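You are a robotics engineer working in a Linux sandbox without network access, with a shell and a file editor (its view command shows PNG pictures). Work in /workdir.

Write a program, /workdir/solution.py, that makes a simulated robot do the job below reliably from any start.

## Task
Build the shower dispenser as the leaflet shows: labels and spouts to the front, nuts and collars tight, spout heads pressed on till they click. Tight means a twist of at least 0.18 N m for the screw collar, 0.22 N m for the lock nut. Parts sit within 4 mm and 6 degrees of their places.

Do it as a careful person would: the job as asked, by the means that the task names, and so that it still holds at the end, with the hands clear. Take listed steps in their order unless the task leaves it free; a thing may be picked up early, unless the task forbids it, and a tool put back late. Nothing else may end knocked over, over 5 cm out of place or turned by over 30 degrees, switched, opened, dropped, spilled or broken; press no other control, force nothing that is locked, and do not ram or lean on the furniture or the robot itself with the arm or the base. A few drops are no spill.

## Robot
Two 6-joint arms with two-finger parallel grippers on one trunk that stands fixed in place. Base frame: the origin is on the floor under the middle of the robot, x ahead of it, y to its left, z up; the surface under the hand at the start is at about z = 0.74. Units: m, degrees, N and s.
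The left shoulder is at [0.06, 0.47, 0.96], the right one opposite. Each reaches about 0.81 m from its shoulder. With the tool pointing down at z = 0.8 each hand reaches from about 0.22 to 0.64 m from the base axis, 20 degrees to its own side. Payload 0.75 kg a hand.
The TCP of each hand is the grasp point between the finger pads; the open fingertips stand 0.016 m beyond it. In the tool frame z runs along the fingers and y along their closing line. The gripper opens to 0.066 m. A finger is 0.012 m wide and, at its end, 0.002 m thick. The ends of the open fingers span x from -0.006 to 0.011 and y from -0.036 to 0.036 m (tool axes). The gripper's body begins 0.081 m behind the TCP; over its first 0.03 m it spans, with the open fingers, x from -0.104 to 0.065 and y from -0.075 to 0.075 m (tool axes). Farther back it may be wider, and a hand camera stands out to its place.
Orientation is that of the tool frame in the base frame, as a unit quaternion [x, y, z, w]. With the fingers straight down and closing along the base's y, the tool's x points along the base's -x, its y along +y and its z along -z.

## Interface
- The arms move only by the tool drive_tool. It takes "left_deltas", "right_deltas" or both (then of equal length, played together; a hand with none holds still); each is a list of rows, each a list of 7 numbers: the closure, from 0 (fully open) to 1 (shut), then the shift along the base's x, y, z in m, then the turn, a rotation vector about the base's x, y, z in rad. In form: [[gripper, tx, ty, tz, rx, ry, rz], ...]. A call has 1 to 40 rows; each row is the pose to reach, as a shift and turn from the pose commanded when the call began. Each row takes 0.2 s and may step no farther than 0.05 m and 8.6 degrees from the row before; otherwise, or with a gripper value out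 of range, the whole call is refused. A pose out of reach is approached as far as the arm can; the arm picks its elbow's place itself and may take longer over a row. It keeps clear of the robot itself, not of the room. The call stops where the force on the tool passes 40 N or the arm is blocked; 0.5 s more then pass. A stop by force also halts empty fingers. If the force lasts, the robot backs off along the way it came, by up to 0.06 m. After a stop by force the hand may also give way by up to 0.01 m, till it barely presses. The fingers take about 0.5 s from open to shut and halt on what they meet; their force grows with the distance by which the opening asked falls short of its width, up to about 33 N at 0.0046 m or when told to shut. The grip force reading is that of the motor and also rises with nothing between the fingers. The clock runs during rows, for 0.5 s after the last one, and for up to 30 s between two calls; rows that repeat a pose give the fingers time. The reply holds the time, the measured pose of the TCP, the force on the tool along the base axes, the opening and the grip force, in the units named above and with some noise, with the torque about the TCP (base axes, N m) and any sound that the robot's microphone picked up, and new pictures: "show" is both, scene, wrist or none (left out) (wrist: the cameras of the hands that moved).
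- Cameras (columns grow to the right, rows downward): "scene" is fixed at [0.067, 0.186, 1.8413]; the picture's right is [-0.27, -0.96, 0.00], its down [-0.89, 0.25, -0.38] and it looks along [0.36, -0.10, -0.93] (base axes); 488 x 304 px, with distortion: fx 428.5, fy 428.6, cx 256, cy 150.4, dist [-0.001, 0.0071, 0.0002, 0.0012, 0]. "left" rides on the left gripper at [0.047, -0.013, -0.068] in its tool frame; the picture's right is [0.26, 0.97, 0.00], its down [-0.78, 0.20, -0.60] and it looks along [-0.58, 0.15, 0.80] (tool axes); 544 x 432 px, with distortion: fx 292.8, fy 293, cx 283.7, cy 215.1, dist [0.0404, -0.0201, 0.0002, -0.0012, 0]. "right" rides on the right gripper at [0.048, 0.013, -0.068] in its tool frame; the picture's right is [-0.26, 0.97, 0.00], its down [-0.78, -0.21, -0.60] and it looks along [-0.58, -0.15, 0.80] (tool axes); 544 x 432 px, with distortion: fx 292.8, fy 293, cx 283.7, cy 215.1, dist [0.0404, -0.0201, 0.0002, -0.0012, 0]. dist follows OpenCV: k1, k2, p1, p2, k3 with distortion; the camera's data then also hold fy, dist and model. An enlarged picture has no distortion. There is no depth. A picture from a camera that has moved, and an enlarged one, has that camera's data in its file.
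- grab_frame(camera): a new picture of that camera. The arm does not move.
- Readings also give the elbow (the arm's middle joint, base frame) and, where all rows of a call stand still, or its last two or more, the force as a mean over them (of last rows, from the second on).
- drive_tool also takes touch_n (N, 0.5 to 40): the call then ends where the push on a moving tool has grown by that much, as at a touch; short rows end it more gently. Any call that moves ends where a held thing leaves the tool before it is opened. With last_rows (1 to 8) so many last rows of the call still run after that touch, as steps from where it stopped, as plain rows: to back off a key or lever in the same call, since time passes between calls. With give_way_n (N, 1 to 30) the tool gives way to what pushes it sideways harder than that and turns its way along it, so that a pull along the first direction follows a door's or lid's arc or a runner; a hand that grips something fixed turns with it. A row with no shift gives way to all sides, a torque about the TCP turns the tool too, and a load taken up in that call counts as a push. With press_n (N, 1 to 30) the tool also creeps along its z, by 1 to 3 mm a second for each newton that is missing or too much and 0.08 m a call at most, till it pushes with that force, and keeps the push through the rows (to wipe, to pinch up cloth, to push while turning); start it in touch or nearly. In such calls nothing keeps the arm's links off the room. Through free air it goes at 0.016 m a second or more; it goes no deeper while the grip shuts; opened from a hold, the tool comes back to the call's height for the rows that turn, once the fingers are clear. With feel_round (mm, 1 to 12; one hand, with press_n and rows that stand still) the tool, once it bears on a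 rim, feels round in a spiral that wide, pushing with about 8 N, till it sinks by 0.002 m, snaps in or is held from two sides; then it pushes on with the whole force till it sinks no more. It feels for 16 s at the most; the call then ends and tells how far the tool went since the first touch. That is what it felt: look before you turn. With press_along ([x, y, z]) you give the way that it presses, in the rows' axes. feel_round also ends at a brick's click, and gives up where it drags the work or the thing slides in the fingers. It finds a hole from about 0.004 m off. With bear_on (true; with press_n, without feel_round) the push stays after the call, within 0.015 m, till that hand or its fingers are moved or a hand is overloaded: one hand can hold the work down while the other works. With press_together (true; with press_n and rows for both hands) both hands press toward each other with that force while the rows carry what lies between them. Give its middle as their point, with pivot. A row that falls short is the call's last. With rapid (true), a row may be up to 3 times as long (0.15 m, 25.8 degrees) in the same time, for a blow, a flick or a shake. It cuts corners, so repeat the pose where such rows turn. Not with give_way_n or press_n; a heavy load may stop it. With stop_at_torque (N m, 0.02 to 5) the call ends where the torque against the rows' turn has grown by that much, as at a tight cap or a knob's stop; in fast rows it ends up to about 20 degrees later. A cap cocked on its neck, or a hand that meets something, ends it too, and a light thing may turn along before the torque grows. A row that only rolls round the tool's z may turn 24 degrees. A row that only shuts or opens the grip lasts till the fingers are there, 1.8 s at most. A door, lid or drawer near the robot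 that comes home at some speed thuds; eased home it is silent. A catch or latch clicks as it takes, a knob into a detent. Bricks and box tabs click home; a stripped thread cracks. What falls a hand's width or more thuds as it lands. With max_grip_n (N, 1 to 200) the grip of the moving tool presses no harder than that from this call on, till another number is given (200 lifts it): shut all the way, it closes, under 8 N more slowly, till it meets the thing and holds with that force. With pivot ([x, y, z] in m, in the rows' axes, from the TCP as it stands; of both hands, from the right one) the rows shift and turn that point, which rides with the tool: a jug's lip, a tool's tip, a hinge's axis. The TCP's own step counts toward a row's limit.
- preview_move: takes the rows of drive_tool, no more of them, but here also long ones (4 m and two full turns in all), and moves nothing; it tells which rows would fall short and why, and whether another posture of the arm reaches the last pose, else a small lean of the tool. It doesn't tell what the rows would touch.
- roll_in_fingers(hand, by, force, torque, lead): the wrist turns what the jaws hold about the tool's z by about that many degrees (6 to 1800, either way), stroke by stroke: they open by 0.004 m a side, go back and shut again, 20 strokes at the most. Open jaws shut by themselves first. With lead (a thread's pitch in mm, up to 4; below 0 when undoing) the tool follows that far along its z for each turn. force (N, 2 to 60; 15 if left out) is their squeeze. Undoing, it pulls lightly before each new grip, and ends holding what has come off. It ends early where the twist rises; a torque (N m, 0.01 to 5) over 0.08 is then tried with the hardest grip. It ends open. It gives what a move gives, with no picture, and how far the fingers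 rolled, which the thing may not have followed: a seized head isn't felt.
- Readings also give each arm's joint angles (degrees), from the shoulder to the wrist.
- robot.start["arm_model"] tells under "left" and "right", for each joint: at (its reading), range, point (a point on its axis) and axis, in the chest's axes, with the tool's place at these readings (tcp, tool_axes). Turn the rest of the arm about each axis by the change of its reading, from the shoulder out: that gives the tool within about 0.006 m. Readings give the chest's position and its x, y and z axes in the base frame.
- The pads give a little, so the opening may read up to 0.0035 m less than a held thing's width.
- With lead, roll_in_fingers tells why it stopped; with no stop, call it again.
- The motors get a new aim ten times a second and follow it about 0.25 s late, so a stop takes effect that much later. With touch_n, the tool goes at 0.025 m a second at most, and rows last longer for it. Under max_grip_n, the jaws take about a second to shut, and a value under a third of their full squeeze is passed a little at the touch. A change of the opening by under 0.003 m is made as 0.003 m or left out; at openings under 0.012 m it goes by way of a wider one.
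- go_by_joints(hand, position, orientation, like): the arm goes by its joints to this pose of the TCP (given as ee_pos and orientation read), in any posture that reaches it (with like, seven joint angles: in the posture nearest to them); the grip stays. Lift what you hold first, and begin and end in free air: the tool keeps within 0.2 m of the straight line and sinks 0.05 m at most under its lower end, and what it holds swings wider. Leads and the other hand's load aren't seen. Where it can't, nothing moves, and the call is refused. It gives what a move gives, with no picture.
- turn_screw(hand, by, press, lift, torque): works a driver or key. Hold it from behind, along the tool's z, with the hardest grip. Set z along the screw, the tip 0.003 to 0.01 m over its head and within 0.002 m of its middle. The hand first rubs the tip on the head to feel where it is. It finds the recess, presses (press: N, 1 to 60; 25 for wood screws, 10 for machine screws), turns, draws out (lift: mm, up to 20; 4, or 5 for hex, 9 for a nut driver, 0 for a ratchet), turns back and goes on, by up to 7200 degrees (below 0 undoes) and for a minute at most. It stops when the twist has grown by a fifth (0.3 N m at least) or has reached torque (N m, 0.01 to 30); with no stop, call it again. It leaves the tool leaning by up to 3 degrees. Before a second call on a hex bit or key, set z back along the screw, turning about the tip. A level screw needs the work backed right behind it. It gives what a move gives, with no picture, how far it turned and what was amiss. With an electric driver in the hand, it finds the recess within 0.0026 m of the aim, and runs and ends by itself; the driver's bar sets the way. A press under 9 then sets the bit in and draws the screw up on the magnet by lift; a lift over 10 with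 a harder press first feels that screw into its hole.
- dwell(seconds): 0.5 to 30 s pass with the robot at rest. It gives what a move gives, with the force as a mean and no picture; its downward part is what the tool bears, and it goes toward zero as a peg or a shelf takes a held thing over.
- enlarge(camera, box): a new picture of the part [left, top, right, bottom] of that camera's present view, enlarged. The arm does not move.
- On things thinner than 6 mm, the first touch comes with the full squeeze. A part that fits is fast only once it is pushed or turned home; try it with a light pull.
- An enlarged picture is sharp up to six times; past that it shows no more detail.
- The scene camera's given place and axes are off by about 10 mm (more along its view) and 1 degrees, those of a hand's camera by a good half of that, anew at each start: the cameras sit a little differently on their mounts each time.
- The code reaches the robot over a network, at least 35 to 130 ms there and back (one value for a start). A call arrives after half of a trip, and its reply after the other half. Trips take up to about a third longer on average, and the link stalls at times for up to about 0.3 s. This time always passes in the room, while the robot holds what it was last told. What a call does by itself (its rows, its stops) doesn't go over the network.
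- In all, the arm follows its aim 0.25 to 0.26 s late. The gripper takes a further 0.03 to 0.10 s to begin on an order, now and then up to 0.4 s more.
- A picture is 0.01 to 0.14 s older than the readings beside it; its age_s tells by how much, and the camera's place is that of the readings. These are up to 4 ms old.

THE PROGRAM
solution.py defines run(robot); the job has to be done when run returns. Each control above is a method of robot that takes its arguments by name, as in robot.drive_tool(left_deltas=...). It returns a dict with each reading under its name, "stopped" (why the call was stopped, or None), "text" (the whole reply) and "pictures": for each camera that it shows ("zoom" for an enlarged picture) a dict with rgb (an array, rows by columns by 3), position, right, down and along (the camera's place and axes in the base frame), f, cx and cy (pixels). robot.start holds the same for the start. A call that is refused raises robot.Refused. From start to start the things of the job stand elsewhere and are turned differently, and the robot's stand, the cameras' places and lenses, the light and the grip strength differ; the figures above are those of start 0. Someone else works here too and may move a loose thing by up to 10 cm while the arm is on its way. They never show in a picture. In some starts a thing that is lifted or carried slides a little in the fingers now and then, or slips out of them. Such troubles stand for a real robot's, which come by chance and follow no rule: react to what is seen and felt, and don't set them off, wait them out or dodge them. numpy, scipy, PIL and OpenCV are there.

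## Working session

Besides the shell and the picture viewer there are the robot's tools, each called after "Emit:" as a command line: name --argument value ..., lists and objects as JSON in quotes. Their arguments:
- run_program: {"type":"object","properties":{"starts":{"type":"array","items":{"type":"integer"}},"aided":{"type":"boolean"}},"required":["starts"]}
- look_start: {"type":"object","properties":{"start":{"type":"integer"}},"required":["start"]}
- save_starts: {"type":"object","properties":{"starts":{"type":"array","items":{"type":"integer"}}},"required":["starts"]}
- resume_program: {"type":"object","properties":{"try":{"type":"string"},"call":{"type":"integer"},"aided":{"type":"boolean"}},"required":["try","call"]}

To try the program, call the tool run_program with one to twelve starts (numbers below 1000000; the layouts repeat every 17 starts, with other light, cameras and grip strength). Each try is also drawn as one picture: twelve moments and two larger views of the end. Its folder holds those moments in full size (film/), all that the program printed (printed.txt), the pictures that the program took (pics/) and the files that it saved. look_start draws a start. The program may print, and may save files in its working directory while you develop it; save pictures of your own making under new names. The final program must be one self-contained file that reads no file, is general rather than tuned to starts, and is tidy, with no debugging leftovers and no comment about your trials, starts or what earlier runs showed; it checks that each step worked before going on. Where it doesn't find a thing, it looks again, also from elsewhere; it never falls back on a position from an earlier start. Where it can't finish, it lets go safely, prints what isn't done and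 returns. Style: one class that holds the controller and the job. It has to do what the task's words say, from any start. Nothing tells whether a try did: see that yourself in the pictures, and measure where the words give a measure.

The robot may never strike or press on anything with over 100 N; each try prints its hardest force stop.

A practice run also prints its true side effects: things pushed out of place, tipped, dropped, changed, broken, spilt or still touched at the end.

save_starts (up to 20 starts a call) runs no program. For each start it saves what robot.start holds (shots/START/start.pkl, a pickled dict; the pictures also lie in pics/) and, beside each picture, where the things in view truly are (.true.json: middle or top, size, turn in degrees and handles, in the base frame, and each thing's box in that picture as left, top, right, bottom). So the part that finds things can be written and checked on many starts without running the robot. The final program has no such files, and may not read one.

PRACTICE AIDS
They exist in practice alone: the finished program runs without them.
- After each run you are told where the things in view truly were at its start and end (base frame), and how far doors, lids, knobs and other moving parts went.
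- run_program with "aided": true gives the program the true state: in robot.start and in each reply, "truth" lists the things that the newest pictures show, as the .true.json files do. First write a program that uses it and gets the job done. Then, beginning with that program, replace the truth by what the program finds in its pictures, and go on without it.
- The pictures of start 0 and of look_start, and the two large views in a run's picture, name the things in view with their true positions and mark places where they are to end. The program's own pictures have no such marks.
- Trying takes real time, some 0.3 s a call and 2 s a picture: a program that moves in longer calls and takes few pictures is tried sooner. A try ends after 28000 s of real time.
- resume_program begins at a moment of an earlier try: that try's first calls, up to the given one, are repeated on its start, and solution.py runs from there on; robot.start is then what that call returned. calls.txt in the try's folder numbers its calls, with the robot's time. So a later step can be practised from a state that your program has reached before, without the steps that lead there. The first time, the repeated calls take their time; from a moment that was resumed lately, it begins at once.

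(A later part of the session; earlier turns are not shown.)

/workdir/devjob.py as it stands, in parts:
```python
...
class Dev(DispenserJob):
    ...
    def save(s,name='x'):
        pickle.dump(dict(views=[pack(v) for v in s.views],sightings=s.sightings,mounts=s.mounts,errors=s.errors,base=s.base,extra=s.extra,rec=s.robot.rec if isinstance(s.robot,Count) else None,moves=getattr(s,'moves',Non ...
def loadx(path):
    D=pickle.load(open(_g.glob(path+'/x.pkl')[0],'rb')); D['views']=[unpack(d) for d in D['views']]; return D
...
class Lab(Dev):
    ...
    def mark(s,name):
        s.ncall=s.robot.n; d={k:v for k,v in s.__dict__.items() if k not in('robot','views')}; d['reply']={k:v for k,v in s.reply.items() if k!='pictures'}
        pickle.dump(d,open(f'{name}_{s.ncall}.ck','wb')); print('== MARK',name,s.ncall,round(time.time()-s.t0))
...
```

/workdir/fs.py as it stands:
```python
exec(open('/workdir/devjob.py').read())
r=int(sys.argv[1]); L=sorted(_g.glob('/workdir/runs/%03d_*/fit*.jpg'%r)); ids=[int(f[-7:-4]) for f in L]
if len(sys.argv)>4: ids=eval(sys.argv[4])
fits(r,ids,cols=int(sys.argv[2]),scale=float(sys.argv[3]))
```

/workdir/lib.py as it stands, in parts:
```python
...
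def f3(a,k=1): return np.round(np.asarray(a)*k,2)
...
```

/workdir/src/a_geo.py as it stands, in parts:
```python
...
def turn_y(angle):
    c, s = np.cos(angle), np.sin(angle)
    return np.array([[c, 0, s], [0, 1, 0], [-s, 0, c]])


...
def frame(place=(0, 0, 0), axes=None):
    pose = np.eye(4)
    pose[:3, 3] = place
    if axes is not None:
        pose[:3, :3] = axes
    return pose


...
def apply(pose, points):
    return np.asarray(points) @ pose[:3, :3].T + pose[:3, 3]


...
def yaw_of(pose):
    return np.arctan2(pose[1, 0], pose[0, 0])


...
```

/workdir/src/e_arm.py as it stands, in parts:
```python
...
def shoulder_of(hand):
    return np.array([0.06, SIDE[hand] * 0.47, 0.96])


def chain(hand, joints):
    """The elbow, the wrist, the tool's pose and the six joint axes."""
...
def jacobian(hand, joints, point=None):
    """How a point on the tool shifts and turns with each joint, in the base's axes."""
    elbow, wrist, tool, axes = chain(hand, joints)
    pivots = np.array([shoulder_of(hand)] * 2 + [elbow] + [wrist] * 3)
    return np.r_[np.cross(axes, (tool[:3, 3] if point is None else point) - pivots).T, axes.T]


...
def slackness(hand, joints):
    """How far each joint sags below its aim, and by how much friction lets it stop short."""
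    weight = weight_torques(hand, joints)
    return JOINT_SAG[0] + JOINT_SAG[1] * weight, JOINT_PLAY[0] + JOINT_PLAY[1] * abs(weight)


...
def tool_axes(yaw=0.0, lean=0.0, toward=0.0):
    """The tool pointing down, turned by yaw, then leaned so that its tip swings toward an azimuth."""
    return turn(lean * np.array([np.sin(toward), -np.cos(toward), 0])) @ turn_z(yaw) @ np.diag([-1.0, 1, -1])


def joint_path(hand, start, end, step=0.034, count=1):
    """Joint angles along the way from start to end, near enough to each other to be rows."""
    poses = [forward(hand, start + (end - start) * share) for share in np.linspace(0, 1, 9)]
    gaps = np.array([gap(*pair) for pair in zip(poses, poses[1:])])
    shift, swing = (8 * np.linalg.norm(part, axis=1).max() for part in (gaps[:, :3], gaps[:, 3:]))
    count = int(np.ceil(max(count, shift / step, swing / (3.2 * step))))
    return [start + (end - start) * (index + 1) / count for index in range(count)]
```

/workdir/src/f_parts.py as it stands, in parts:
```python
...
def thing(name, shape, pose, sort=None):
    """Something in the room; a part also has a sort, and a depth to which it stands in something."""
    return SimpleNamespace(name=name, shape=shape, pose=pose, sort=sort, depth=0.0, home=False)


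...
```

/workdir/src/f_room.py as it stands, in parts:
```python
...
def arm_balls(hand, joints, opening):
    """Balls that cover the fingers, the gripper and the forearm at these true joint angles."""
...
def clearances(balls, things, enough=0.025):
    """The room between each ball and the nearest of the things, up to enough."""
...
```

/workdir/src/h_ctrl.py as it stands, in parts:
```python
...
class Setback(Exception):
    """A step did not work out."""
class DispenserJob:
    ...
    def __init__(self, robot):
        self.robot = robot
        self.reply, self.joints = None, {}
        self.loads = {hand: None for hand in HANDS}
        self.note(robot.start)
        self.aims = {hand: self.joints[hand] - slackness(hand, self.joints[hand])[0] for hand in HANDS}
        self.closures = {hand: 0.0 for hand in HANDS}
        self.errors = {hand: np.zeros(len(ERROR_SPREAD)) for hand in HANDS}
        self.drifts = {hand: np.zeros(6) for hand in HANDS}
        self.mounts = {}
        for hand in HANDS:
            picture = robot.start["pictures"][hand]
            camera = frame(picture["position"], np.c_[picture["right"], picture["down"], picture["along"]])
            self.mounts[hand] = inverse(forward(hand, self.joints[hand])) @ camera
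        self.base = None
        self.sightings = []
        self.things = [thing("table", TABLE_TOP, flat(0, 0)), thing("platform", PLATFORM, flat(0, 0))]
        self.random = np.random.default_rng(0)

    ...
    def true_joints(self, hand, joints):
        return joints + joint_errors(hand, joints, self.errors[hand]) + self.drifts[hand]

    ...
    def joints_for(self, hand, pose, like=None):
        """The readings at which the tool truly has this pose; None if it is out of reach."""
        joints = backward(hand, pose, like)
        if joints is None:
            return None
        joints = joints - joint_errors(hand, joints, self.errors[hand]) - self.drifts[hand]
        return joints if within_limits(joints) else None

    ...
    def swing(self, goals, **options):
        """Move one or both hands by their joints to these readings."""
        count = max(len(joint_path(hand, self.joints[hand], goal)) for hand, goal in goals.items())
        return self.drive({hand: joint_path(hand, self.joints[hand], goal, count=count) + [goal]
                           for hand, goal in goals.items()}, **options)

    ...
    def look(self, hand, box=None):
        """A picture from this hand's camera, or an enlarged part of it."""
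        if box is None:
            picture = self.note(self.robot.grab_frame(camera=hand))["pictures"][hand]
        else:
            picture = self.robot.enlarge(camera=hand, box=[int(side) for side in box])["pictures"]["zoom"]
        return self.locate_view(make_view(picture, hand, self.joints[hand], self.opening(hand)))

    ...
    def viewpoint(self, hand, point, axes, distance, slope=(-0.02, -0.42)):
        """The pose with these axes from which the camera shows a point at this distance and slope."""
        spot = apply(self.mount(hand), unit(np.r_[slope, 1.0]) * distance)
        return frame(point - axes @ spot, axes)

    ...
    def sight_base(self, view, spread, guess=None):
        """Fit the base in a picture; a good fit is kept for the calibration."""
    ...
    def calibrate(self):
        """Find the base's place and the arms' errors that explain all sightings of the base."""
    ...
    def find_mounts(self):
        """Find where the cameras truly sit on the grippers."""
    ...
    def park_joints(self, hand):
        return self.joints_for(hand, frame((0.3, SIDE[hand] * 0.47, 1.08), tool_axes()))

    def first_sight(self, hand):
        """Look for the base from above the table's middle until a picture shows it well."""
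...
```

```bash
cd /workdir; cut -c1-570 runs/027_start0/log.txt | sed 's/np.float64//g' | grep -v "peek"; python3 fs.py 27 5 .5
```

```text
   fingers {'right': (0, 0.0328, 32.8)}
[((0.43), 0.0331), ((0.37), 0.0331), ((0.37), 0.0331), ((0.06), 0.0328), ((0.05), 0.0325), ((0.39), 0.0322), ((0.58), 0.0322), ((0.54), 0.0325), ((0.46), 0.0328), ((0.33), 0.0331), ((0.36), 0.0331), ((0.28), 0.0328), ((0.1), 0.0325), ((0.36), 0.0322), ((0.63), 0.0325), ((0.5), 0.0328), ((0.41), 0.0328)]
   fingers {'right': (42, 0.0418, 0.1)}
   738 glide z204.9 miss [1.02 0.33 0.79] rot [-0.11 -0.14  0.03] push -6.1 
r g27 lean-12 az180>180 c1.0
   fingers {'right': (43, 0.0418, 0.0)}
  fit#94 spout head rest share 0.82 n125 [-6.03 -3.25  0.16 -0.   -0.   -0.18]
   742 glide z39.6 miss [0.21 0.89 0.12] rot [ 0.12 -0.3   0.07] push 2.0 
   743 glide z15.2 miss [ 0.36 -0.05  0.05] rot [ 0.15 -0.41 -0.05] push 0.7 
   fingers {'right': (0, 0.0255, 32.9)}
   745 glide z12.3 miss [-0.72 -0.66 -1.84] rot [-0.21  0.3  -0.06] push -8.4 
  fit#95 spout head held share 0.83 n119 [0.07 0.31 0.06 0.75 0.   0.08]
  fit#96 spout head held share 0.75 n118 [-0.13 -0.    0.05  0.01  0.12  0.09]
== MARK over 748 36
   749 glide z174.0 miss [ 0.11 -0.22 -0.94] rot [0.19 0.02 0.2 ] push 0.5 
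   750 glide z174.0 miss [ 1.06 -0.95  0.56] rot [-0.21 -0.05 -0.01] push 0.3 
   751 glide z174.0 miss [0.47 0.15 0.57] rot [ 0.1   0.1  -0.11] push -3.3 
   752 glide z174.0 miss [0.11 0.53 0.84] rot [ 0.12  0.07 -0.05] push -3.8 
   754 glide* z170.0 miss [0.23 1.2  2.81] rot [ 0.19 -0.11  0.13] push -0.9 
   756 glide* z167.0 miss [0.25 0.05 1.37] rot [-0.   -0.14 -0.25] push 1.8 
   758 glide* z164.0 miss [0.73 1.47 3.54] rot [ 0.38 -0.25 -0.17] push 2.8 
   760 glide* z161.0 miss [0.77 1.85 4.08] rot [ 0.53 -0.34 -0.04] push 6.5 
== MARK on 761 47
5 [-1.36 -0.32  4.77  0.15  0.49 -0.06] push 7.7740956408717805 [-5.9, -7.7, 6.8] None chest axes: [[1.0, 0.0, 0.0001], [0.0, 1.0, 0.0], [-0.0001, 0.0, 1.0]]
   TEXT ['heard: snap']
10 [-3.76 -0.13  0.29  0.3   1.38 -0.21] push 9.298711439284302 [1.4, 0.7, 11.7] None heard: snap
15 [-3.76  0.55 -0.25  0.83  1.27 -0.44] push 18.187648137082327 [-0.4, -4.1, 19.7] None chest axes: [[1.0, 0.0, 0.0002], [0.0, 1.0, 0.0], [-0.0002, 0.0, 1.0]]
20 [-4.04  0.96 -0.48  1.16  1.67 -0.64] push 24.719731947383544 [-3.0, -8.0, 25.4] None chest axes: [[1.0, 0.0, 0.0003], [0.0, 1.0, 0.0], [-0.0003, 0.0, 1.0]]
25 [-4.52  0.63 -1.33  1.46  2.2  -1.01] push 28.983510494192288 [-2.7, -8.0, 29.8] None chest axes: [[1.0, 0.0, 0.0003], [0.0, 1.0, -0.0001], [-0.0003, 0.0001, 1.0]]
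```

View /workdir/v/a.png

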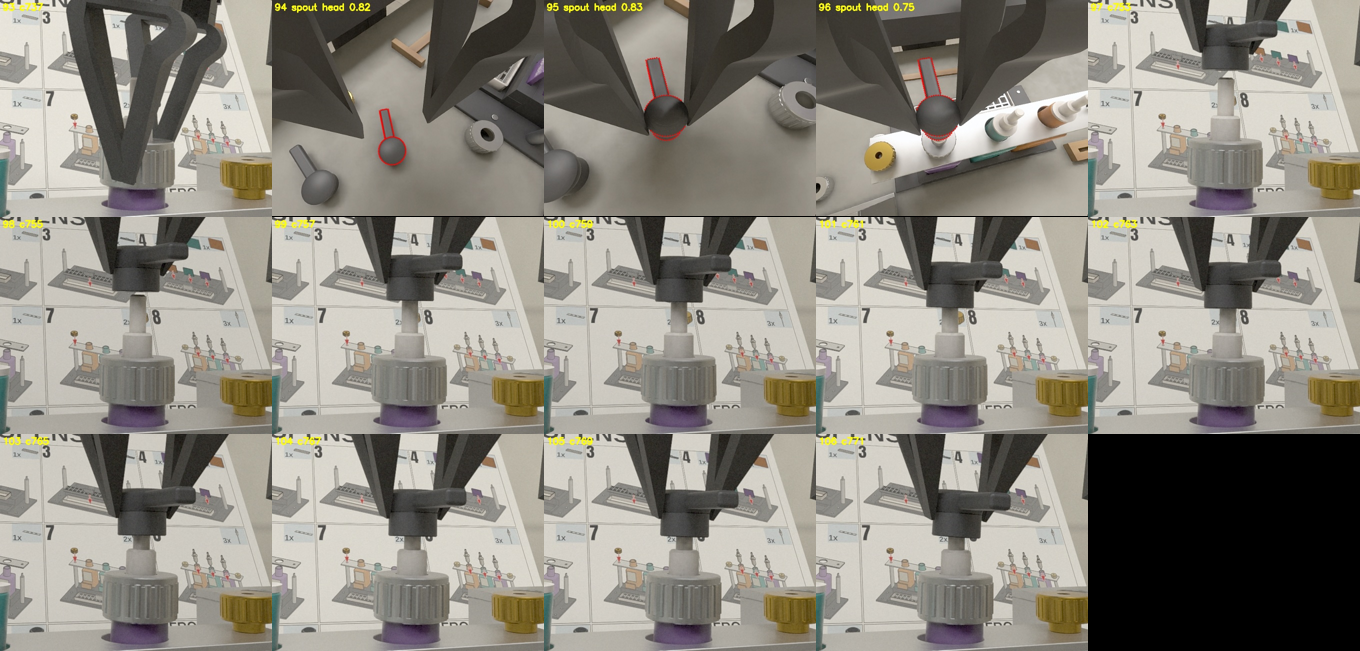

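```bash
cd /workdir; cat > /tmp/c.py <<'E'
exec(open('/workdir/devjob.py').read())
D=loadx('runs/027_*')
for n,k,kw,r in D['rec']:
    if 'snap' in r.get('text',''): print({a:b for a,b in r.items() if not a.startswith(('left','right','chest','text'))})
for m in D['moves'][-7:]:
    q=m['q']; t=np.r_[m['F'],m['M']]@jacobian('right',q,chain('right',q)[1]); print(f3((m['aim']+slackness('right',q)[0]-q)/DEG),f3(t),f3((m['path'][-1]-q)/DEG))
E
python3 /tmp/c.py
python3 - <<'E'
p='/workdir/src/h_ctrl.py'; s=open(p).read()
s=s.replace(" + self.drifts[hand]","").replace(" - self.drifts[hand]","").replace("        self.drifts = {hand: np.zeros(6) for hand in HANDS}\n","")
s+='''

    def stays_high(self, hand, joints):
        """Whether the arm clears anything that can stand on the table or lean behind the base."""
        balls = arm_balls(hand, self.true_joints(hand, joints), FULL_OPENING)
        return (balls[:, 2] - balls[:, 3]).min() > TABLE + 0.185 and clearances(balls, self.things).min() > 0.02

    def study_base(self, hand):
        """Look at the base from many postures and learn the arm's errors from it."""
        sighted = 0
        for _ in range(20000):
            spot = apply(self.base, (-0.03, self.random.uniform(-0.05, 0.1) * SIDE[hand], 0.02))
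            heading = np.arctan2(*(spot - shoulder_of(hand))[1::-1])
            yaw, lean, toward = self.random.uniform((-110, 0, -50), (110, 50, 50)) * DEG
            pose = self.viewpoint(hand, spot, tool_axes(heading + yaw, lean, heading + toward), self.random.uniform(0.2, 0.36))
            goal = self.joints_for(hand, pose)
            if goal is None or goal[2] < 28 * DEG or pose[2, 3] > 1.12 or not self.stays_high(hand, goal):
                continue
            if not all(self.stays_high(hand, joints) for joints in joint_path(hand, self.joints[hand], goal)):
                continue
            self.swing({hand: goal})
            if self.sight_base(self.look(hand), np.r_[[4 * MM] * 3, [1 * DEG] * 3]) is not None:
                sighted += 1
                self.calibrate()
            if sighted == 18:
                return
        raise Setback("the %s camera does not see the base well enough" % hand)

    def survey(self):
        """Pictures of the whole table from above."""
        views = []
        for x, y in ((0.29, 0.48), (0.5, 0.5), (0.48, 0.26), (0.29, 0.26)):
            self.swing({hand: self.joints_for(hand, frame((x, SIDE[hand] * y, 1.08), tool_axes())) for hand in HANDS})
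            views += [self.look(hand) for hand in HANDS]
        for hand in HANDS:
            self.swing({each: self.park_joints(each) for each in HANDS})
            side = SIDE[hand]
            for pose in (frame((0.24, 0.36 * side, 1.06), tool_axes(170 * DEG * side)),
                         frame((0.29, 0.04 * side, 1.08), tool_axes()),
                         frame((0.45, 0.02 * side, 1.05), tool_axes(0, 20 * DEG, -45 * DEG * side)))[1:]:
                self.swing({hand: self.joints_for(hand, pose)})
                views.append(self.look(hand))
        self.swing({each: self.park_joints(each) for each in HANDS})
        return views
'''
open(p,'w').write(s)
E
cat > solution.py <<'E'
exec(open('/workdir/devjob.py').read())
def run(robot):
    j=Lab(robot)
    try:
        j.find_mounts()
        for h in HANDS:
            j.first_sight(h)
            j.things=j.things[:2]+[thing('leaflet',LEAFLET,j.base@frame((.15,0,0),turn_y(20*DEG)))]
            j.study_base(h); j.swing({h:j.joints_for(h,frame((.33,SIDE[h]*.25,1.08),tool_axes()))}); j.swing({h:j.park_joints(h)})
            print(h,'base',f3(j.base[:3,3],1e3),yaw_of(j.base)/DEG,f3(j.errors[h]/ERROR_SPREAD),len(j.views),round(time.time()-j.t0))
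        j.tag='survey'; j.survey(); j.extra['scene']=j.robot.grab_frame(camera='scene')['pictures']['scene']; j.mark('survey')
    finally: j.save()
E
```

```text
{'stopped': None, 't': 1237.9, 'heard': 'snap'}
[-0.29  0.82  0.87  0.08 -0.24 -0.32] [ 0.38 -2.59 -1.55 -0.03  0.17  0.02] [-0.03  0.07  0.51 -0.02 -0.16 -0.17]
[-0.3   0.96  0.71  0.06 -0.03 -0.21] [ 0.66 -3.31 -2.97  0.08  0.21  0.05] [-0.04  0.21  0.35 -0.04  0.05 -0.08]
[-0.16  1.67  0.68  0.5   0.19  0.  ] [ 0.16 -5.44 -1.97 -0.08 -0.19 -0.02] [ 0.1   0.11 -0.18 -0.5  -0.09  0.09]
[0.48 2.27 0.84 0.58 0.44 0.4 ] [-0.31 -6.3  -3.74 -0.14 -0.22 -0.05] [ 0.2  -0.09 -0.49 -1.3   0.01  0.1 ]
[0.52 3.49 1.31 1.14 0.65 0.31] [ -1.09 -11.37  -5.97  -0.16  -0.21  -0.04] [ 0.24  0.33 -0.51 -1.52  0.07 -0.06]
[0.67 4.26 1.97 1.45 0.72 0.38] [ -1.18 -15.1   -7.45  -0.17  -0.13  -0.09] [ 0.39  0.29 -0.33 -2.03 -0.05 -0.05]
[0.88 5.08 2.4  1.65 0.87 0.34] [ -1.31 -17.52  -8.85  -0.17  -0.22  -0.09] [ 0.6   0.3  -0.4  -2.63 -0.08 -0.14]
```

Emit:
run_program --starts '[18,20,24,26,29,31,32,33]'

```text
start 18: the program ran to its end; ended at 180 s after 114 calls; force stops 0; side effects: none; picture: runs/028_start18/film.png
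truly, at the start (base frame, m): shampoo flask middle [0.362, 0.068, 0.805], turned 87.0 degrees; shampoo sign middle [0.443, 0.12, 0.761], turned -90.0 degrees; pump insert middle [0.561, -0.366, 0.824], turned -85.0 degrees; conditioner flask middle [0.548, 0.096, 0.805], turned -109.0 degrees; conditioner sign middle [0.443, 0.26, 0.761], turned -90.0 degrees; pump insert middle [0.567, -0.426, 0.824], turned -85.0 degrees; body wash flask middle [0.564, -0.112, 0.805], turned 71.0 degrees; body wash sign middle [0.443, 0.19, 0.761], turned -90.0 degrees; pump insert middle [0.572, -0.486, 0.824], turned -85.0 degrees; locking yoke middle [0.292, -0.118, 0.754], turned -88.0 degrees; drip pan middle [0.353, 0.324, 0.749], turned -99.0 degrees; drip grid middle [0.269, 0.229, 0.754], turned -98.0 degrees; spout head middle [0.333, -0.342, 0.751], turned -108.0 degrees; screw collar middle [0.437, -0.363, 0.749], turned 94.0 degrees; spout head middle [0.326, -0.427, 0.751], turned 61.0 degrees; screw collar middle [0.459, -0.474, 0.749], turned -56.0 degrees
truly, at the end (base frame, m): shampoo flask middle [0.362, 0.068, 0.805], turned 87.0 degrees; shampoo sign middle [0.443, 0.12, 0.761], turned -90.0 degrees; pump insert middle [0.561, -0.366, 0.824], turned -85.0 degrees; conditioner flask middle [0.548, 0.096, 0.805], turned -109.0 degrees; conditioner sign middle [0.443, 0.26, 0.761], turned -90.0 degrees; pump insert middle [0.567, -0.426, 0.824], turned -85.0 degrees; body wash flask middle [0.564, -0.112, 0.805], turned 71.0 degrees; body wash sign middle [0.443, 0.19, 0.761], turned -90.0 degrees; pump insert middle [0.572, -0.486, 0.824], turned -85.0 degrees; locking yoke middle [0.292, -0.118, 0.754], turned -88.0 degrees; drip pan middle [0.353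, 0.324, 0.749], turned -99.0 degrees; drip grid middle [0.269, 0.229, 0.754], turned -98.0 degrees; screw collar middle [0.581, -0.264, 0.749], turned -66.0 degrees; spout head middle [0.333, -0.342, 0.751], turned -108.0 degrees; screw collar middle [0.437, -0.363, 0.749], turned 94.0 degrees; spout head middle [0.326, -0.427, 0.751], turned 61.0 degrees

start 20: the program ran to its end; ended at 169 s after 114 calls; force stops 0; side effects: none; picture: runs/028_start20/film.png
truly, at the start (base frame, m): shampoo flask middle [0.548, 0.217, 0.805], turned -81.0 degrees; shampoo sign middle [0.483, 0.18, 0.761], turned -86.0 degrees; pump insert middle [0.606, -0.324, 0.824], turned -86.0 degrees; conditioner flask middle [0.661, -0.129, 0.805], turned -84.0 degrees; conditioner sign middle [0.473, 0.319, 0.761], turned -86.0 degrees; pump insert middle [0.61, -0.384, 0.824], turned -86.0 degrees; body wash flask middle [0.637, 0.058, 0.805], turned 18.0 degrees; body wash sign middle [0.478, 0.249, 0.761], turned -86.0 degrees; pump insert middle [0.615, -0.444, 0.824], turned -86.0 degrees; locking yoke middle [0.331, -0.107, 0.754], turned -93.0 degrees; drip pan middle [0.407, 0.247, 0.749], turned -90.0 degrees; drip grid middle [0.334, 0.237, 0.754], turned -86.0 degrees; screw collar middle [0.597, -0.19, 0.749], turned -100.0 degrees; spout head middle [0.423, -0.308, 0.751], turned -94.0 degrees; screw collar middle [0.528, -0.319, 0.749], turned 123.0 degrees; spout head middle [0.473, -0.388, 0.751], turned -175.0 degrees
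truly, at the end (base frame, m): shampoo flask middle [0.548, 0.217, 0.805], turned -81.0 degrees; shampoo sign middle [0.483, 0.18, 0.761], turned -86.0 degrees; pump insert middle [0.606, -0.324, 0.824], turned -86.0 degrees; conditioner flask middle [0.661, -0.129, 0.805], turned -84.0 degrees; pump insert middle [0.61, -0.384, 0.824], turned -86.0 degrees; body wash flask middle [0.637, 0.058, 0.805], turned 18.0 degrees; body wash sign middle [0.478, 0.249, 0.761], turned -86.0 degrees; pump insert middle [0.615, -0.444, 0.824], turned -86.0 degrees; locking yoke middle [0.331, -0.107, 0.754], turned -93.0 degrees; drip pan middle [0.407, 0.247, 0.749], turned -90.0 degrees; drip grid middle [0.334, 0.237, 0.754], turned -86.0 degrees; screw collar middle [0.597, -0.19, 0.749], turned -100.0 degrees; spout head middle [0.423, -0.308, 0.751], turned -94.0 degrees; screw collar middle [0.528, -0.319, 0.749], turned 123.0 degrees; spout head middle [0.473, -0.388, 0.751], turned -175.0 degrees; screw collar middle [0.525, -0.402, 0.749], turned -85.0 degrees

start 24: the program ran to its end; ended at 183 s after 114 calls; force stops 0; side effects: none; picture: runs/028_start24/film.png
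truly, at the start (base frame, m): shampoo flask middle [0.626, 0.482, 0.805], turned 87.0 degrees; shampoo sign middle [0.464, 0.248, 0.761], turned -78.0 degrees; pump insert middle [0.583, -0.313, 0.824], turned -104.0 degrees; conditioner flask middle [0.556, 0.174, 0.805], turned 160.0 degrees; conditioner sign middle [0.435, 0.385, 0.761], turned -78.0 degrees; pump insert middle [0.568, -0.371, 0.824], turned -104.0 degrees; body wash flask middle [0.616, 0.283, 0.805], turned 155.0 degrees; body wash sign middle [0.45, 0.316, 0.761], turned -78.0 degrees; pump insert middle [0.554, -0.429, 0.824], turned -104.0 degrees; locking yoke middle [0.292, -0.023, 0.754], turned -105.0 degrees; drip pan middle [0.353, 0.271, 0.749], turned -89.0 degrees; drip grid middle [0.284, 0.327, 0.754], turned -89.0 degrees; screw collar middle [0.539, -0.185, 0.749], turned -119.0 degrees; spout head middle [0.455, -0.209, 0.751], turned 73.0 degrees; screw collar middle [0.458, -0.314, 0.749], turned -127.0 degrees; spout head middle [0.364, -0.246, 0.751], turned 163.0 degrees
truly, at the end (base frame, m): shampoo flask middle [0.626, 0.482, 0.805], turned 87.0 degrees; pump insert middle [0.583, -0.313, 0.824], turned -104.0 degrees; conditioner flask middle [0.556, 0.174, 0.805], turned 160.0 degrees; conditioner sign middle [0.435, 0.385, 0.761], turned -78.0 degrees; pump insert middle [0.568, -0.371, 0.824], turned -104.0 degrees; body wash flask middle [0.616, 0.283, 0.805], turned 155.0 degrees; body wash sign middle [0.45, 0.316, 0.761], turned -78.0 degrees; pump insert middle [0.554, -0.429, 0.824], turned -104.0 degrees; locking yoke middle [0.292, -0.023, 0.754], turned -105.0 degrees; drip pan middle [0.353, 0.271, 0.749], turned -89.0 degrees; drip grid middle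 [0.284, 0.327, 0.754], turned -89.0 degrees; screw collar middle [0.539, -0.185, 0.749], turned -119.0 degrees; spout head middle [0.455, -0.209, 0.751], turned 73.0 degrees; screw collar middle [0.458, -0.314, 0.749], turned -127.0 degrees; spout head middle [0.364, -0.246, 0.751], turned 163.0 degrees; screw collar middle [0.478, -0.446, 0.749], turned -95.0 degrees

start 26: the program ran to its end; ended at 184 s after 114 calls; force stops 0; side effects: none; picture: runs/028_start26/film.png
truly, at the start (base frame, m): shampoo flask middle [0.61, 0.414, 0.805], turned -147.0 degrees; shampoo sign middle [0.495, 0.262, 0.761], turned -97.0 degrees; pump insert middle [0.596, -0.165, 0.824], turned -102.0 degrees; conditioner flask middle [0.762, 0.247, 0.805], turned -129.0 degrees; conditioner sign middle [0.511, 0.401, 0.761], turned -97.0 degrees; pump insert middle [0.584, -0.223, 0.824], turned -102.0 degrees; body wash flask middle [0.467, 0.529, 0.805], turned 147.0 degrees; body wash sign middle [0.503, 0.331, 0.761], turned -97.0 degrees; pump insert middle [0.571, -0.282, 0.824], turned -102.0 degrees; locking yoke middle [0.318, 0.067, 0.754], turned -94.0 degrees; drip pan middle [0.417, 0.296, 0.749], turned -82.0 degrees; drip grid middle [0.32, 0.387, 0.754], turned -101.0 degrees; screw collar middle [0.396, -0.106, 0.749], turned -74.0 degrees; spout head middle [0.4, -0.22, 0.751], turned -83.0 degrees; screw collar middle [0.482, -0.198, 0.749], turned -79.0 degrees; spout head middle [0.484, -0.26, 0.751], turned -110.0 degrees
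truly, at the end (base frame, m): shampoo flask middle [0.61, 0.414, 0.805], turned -147.0 degrees; shampoo sign middle [0.495, 0.262, 0.761], turned -97.0 degrees; pump insert middle [0.596, -0.165, 0.824], turned -102.0 degrees; conditioner flask middle [0.762, 0.247, 0.805], turned -129.0 degrees; conditioner sign middle [0.511, 0.401, 0.761], turned -97.0 degrees; pump insert middle [0.584, -0.223, 0.824], turned -102.0 degrees; body wash flask middle [0.467, 0.529, 0.805], turned 147.0 degrees; body wash sign middle [0.503, 0.331, 0.761], turned -97.0 degrees; pump insert middle [0.571, -0.282, 0.824], turned -102.0 degrees; locking yoke middle [0.318, 0.067, 0.754], turned -94.0 degrees; drip pan middle [0.417, 0.296, 0.749], turned -82.0 degrees; drip grid middle [0.32, 0.387, 0.754], turned -101.0 degrees; screw collar middle [0.396, -0.106, 0.749], turned -74.0 degrees; spout head middle [0.4, -0.22, 0.751], turned -83.0 degrees; screw collar middle [0.482, -0.198, 0.749], turned -79.0 degrees; spout head middle [0.484, -0.26, 0.751], turned -110.0 degrees

start 29: the program ran to its end; ended at 192 s after 114 calls; force stops 0; side effects: none; picture: runs/028_start29/film.png
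truly, at the start (base frame, m): shampoo flask middle [0.55, 0.357, 0.805], turned 45.0 degrees; shampoo sign middle [0.473, 0.314, 0.761], turned -88.0 degrees; pump insert middle [0.623, -0.253, 0.824], turned -101.0 degrees; conditioner flask middle [0.544, 0.259, 0.805], turned -21.0 degrees; conditioner sign middle [0.469, 0.454, 0.761], turned -88.0 degrees; pump insert middle [0.611, -0.312, 0.824], turned -101.0 degrees; body wash flask middle [0.699, 0.455, 0.805], turned -117.0 degrees; body wash sign middle [0.471, 0.384, 0.761], turned -88.0 degrees; pump insert middle [0.6, -0.371, 0.824], turned -101.0 degrees; locking yoke middle [0.384, 0.053, 0.754], turned -90.0 degrees; drip pan middle [0.412, 0.361, 0.749], turned -89.0 degrees; drip grid middle [0.333, 0.389, 0.754], turned -88.0 degrees; screw collar middle [0.572, -0.177, 0.749], turned -63.0 degrees; spout head middle [0.366, -0.212, 0.751], turned -89.0 degrees; screw collar middle [0.514, -0.268, 0.749], turned -58.0 degrees; spout head middle [0.433, -0.26, 0.751], turned -87.0 degrees
truly, at the end (base frame, m): shampoo flask middle [0.55, 0.357, 0.805], turned 45.0 degrees; shampoo sign middle [0.473, 0.314, 0.761], turned -88.0 degrees; pump insert middle [0.623, -0.253, 0.824], turned -101.0 degrees; conditioner flask middle [0.544, 0.259, 0.805], turned -21.0 degrees; conditioner sign middle [0.469, 0.454, 0.761], turned -88.0 degrees; pump insert middle [0.611, -0.312, 0.824], turned -101.0 degrees; body wash flask middle [0.699, 0.455, 0.805], turned -117.0 degrees; body wash sign middle [0.471, 0.384, 0.761], turned -88.0 degrees; pump insert middle [0.6, -0.371, 0.824], turned -101.0 degrees; locking yoke middle [0.384, 0.053, 0.754], turned -90.0 degrees; drip pan middle [0.412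, 0.361, 0.749], turned -89.0 degrees; drip grid middle [0.333, 0.389, 0.754], turned -88.0 degrees; screw collar middle [0.572, -0.177, 0.749], turned -63.0 degrees; spout head middle [0.366, -0.212, 0.751], turned -89.0 degrees; screw collar middle [0.514, -0.268, 0.749], turned -58.0 degrees; spout head middle [0.433, -0.26, 0.751], turned -87.0 degrees

start 31: the program ran to its end; ended at 182 s after 116 calls; force stops 0; side effects: none; picture: runs/028_start31/film.png
truly, at the start (base frame, m): shampoo flask middle [0.636, 0.352, 0.805], turned 164.0 degrees; shampoo sign middle [0.431, 0.143, 0.761], turned -104.0 degrees; pump insert middle [0.525, -0.311, 0.824], turned -106.0 degrees; conditioner flask middle [0.543, 0.264, 0.805], turned -166.0 degrees; conditioner sign middle [0.465, 0.279, 0.761], turned -104.0 degrees; pump insert middle [0.508, -0.369, 0.824], turned -106.0 degrees; body wash flask middle [0.505, 0.016, 0.805], turned 100.0 degrees; body wash sign middle [0.448, 0.211, 0.761], turned -104.0 degrees; pump insert middle [0.491, -0.426, 0.824], turned -106.0 degrees; locking yoke middle [0.251, -0.073, 0.754], turned -88.0 degrees; drip pan middle [0.352, 0.236, 0.749], turned 86.0 degrees; drip grid middle [0.239, 0.226, 0.754], turned -96.0 degrees; screw collar middle [0.5, -0.194, 0.749], turned -114.0 degrees; spout head middle [0.312, -0.29, 0.751], turned -100.0 degrees; screw collar middle [0.389, -0.302, 0.749], turned -79.0 degrees; spout head middle [0.348, -0.358, 0.751], turned -89.0 degrees
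truly, at the end (base frame, m): shampoo flask middle [0.636, 0.352, 0.805], turned 164.0 degrees; shampoo sign middle [0.431, 0.143, 0.761], turned -104.0 degrees; pump insert middle [0.525, -0.311, 0.824], turned -106.0 degrees; conditioner flask middle [0.543, 0.264, 0.805], turned -166.0 degrees; pump insert middle [0.508, -0.369, 0.824], turned -106.0 degrees; body wash flask middle [0.505, 0.016, 0.805], turned 100.0 degrees; body wash sign middle [0.448, 0.211, 0.761], turned -104.0 degrees; pump insert middle [0.491, -0.426, 0.824], turned -106.0 degrees; locking yoke middle [0.251, -0.073, 0.754], turned -88.0 degrees; drip pan middle [0.352, 0.236, 0.749], turned 86.0 degrees; drip grid middle [0.239, 0.226, 0.754], turned -96.0 degrees; screw collar middle [0.5, -0.194, 0.749], turned -114.0 degrees; spout head middle [0.312, -0.29, 0.751], turned -100.0 degrees; screw collar middle [0.389, -0.302, 0.749], turned -79.0 degrees; spout head middle [0.348, -0.358, 0.751], turned -89.0 degrees; screw collar middle [0.393, -0.439, 0.749], turned -122.0 degrees

start 32: the program ran to its end; ended at 183 s after 114 calls; force stops 0; side effects: none; picture: runs/028_start32/film.png
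truly, at the start (base frame, m): shampoo flask middle [0.558, 0.26, 0.805], turned -148.0 degrees; shampoo sign middle [0.481, 0.265, 0.761], turned -79.0 degrees; pump insert middle [0.532, -0.218, 0.824], turned -85.0 degrees; conditioner flask middle [0.672, 0.346, 0.805], turned -173.0 degrees; conditioner sign middle [0.454, 0.403, 0.761], turned -79.0 degrees; pump insert middle [0.537, -0.278, 0.824], turned -85.0 degrees; body wash flask middle [0.574, 0.385, 0.805], turned 146.0 degrees; body wash sign middle [0.468, 0.334, 0.761], turned -79.0 degrees; pump insert middle [0.541, -0.338, 0.824], turned -85.0 degrees; locking yoke middle [0.274, 0.031, 0.754], turned -85.0 degrees; drip pan middle [0.381, 0.386, 0.749], turned -97.0 degrees; drip grid middle [0.28, 0.371, 0.754], turned -86.0 degrees; screw collar middle [0.432, -0.146, 0.749], turned -136.0 degrees; spout head middle [0.297, -0.166, 0.751], turned -90.0 degrees; screw collar middle [0.436, -0.217, 0.749], turned -60.0 degrees; spout head middle [0.335, -0.288, 0.751], turned -71.0 degrees
truly, at the end (base frame, m): shampoo flask middle [0.558, 0.26, 0.805], turned -148.0 degrees; pump insert middle [0.532, -0.218, 0.824], turned -85.0 degrees; conditioner flask middle [0.672, 0.346, 0.805], turned -173.0 degrees; conditioner sign middle [0.454, 0.403, 0.761], turned -79.0 degrees; pump insert middle [0.537, -0.278, 0.824], turned -85.0 degrees; body wash flask middle [0.574, 0.385, 0.805], turned 146.0 degrees; pump insert middle [0.541, -0.338, 0.824], turned -85.0 degrees; locking yoke middle [0.274, 0.031, 0.754], turned -85.0 degrees; drip pan middle [0.381, 0.386, 0.749], turned -97.0 degrees; drip grid middle [0.28, 0.371, 0.754], turned -86.0 degrees; screw collar middle [0.432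, -0.146, 0.749], turned -136.0 degrees; spout head middle [0.297, -0.166, 0.751], turned -90.0 degrees; screw collar middle [0.436, -0.217, 0.749], turned -60.0 degrees; spout head middle [0.335, -0.288, 0.751], turned -71.0 degrees; screw collar middle [0.461, -0.304, 0.749], turned 161.0 degrees; spout head middle [0.452, -0.389, 0.751], turned -78.0 degrees

start 33: the program ran to its end; ended at 181 s after 114 calls; force stops 0; side effects: none; picture: runs/028_start33/film.png
truly, at the start (base frame, m): shampoo flask middle [0.68, 0.305, 0.805], turned 100.0 degrees; shampoo sign middle [0.437, 0.227, 0.761], turned -100.0 degrees; pump insert middle [0.536, -0.291, 0.824], turned -55.0 degrees; conditioner flask middle [0.598, 0.163, 0.805], turned 96.0 degrees; conditioner sign middle [0.461, 0.365, 0.761], turned -100.0 degrees; pump insert middle [0.57, -0.341, 0.824], turned -55.0 degrees; body wash flask middle [0.529, 0.417, 0.805], turned -67.0 degrees; body wash sign middle [0.449, 0.296, 0.761], turned -100.0 degrees; pump insert middle [0.605, -0.39, 0.824], turned -55.0 degrees; locking yoke middle [0.296, -0.037, 0.754], turned -100.0 degrees; drip pan middle [0.36, 0.245, 0.749], turned -85.0 degrees; drip grid middle [0.288, 0.26, 0.754], turned -91.0 degrees; screw collar middle [0.461, -0.2, 0.749], turned -118.0 degrees; spout head middle [0.354, -0.238, 0.751], turned -67.0 degrees; screw collar middle [0.45, -0.289, 0.749], turned -88.0 degrees; spout head middle [0.339, -0.315, 0.751], turned 63.0 degrees
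truly, at the end (base frame, m): shampoo flask middle [0.68, 0.305, 0.805], turned 100.0 degrees; pump insert middle [0.536, -0.291, 0.824], turned -55.0 degrees; conditioner flask middle [0.598, 0.163, 0.805], turned 96.0 degrees; conditioner sign middle [0.461, 0.365, 0.761], turned -100.0 degrees; body wash flask middle [0.529, 0.417, 0.805], turned -67.0 degrees; body wash sign middle [0.449, 0.296, 0.761], turned -100.0 degrees; pump insert middle [0.605, -0.39, 0.824], turned -55.0 degrees; locking yoke middle [0.296, -0.037, 0.754], turned -100.0 degrees; drip pan middle [0.36, 0.245, 0.749], turned -85.0 degrees; drip grid middle [0.288, 0.26, 0.754], turned -91.0 degrees; screw collar middle [0.461, -0.2, 0.749], turned -118.0 degrees; spout head middle [0.354, -0.238, 0.751], turned -67.0 degrees; screw collar middle [0.45, -0.289, 0.749], turned -88.0 degrees; spout head middle [0.339, -0.315, 0.751], turned 63.0 degrees; screw collar middle [0.441, -0.374, 0.749], turned -26.0 degrees; spout head middle [0.353, -0.42, 0.751], turned -48.0 degrees
```

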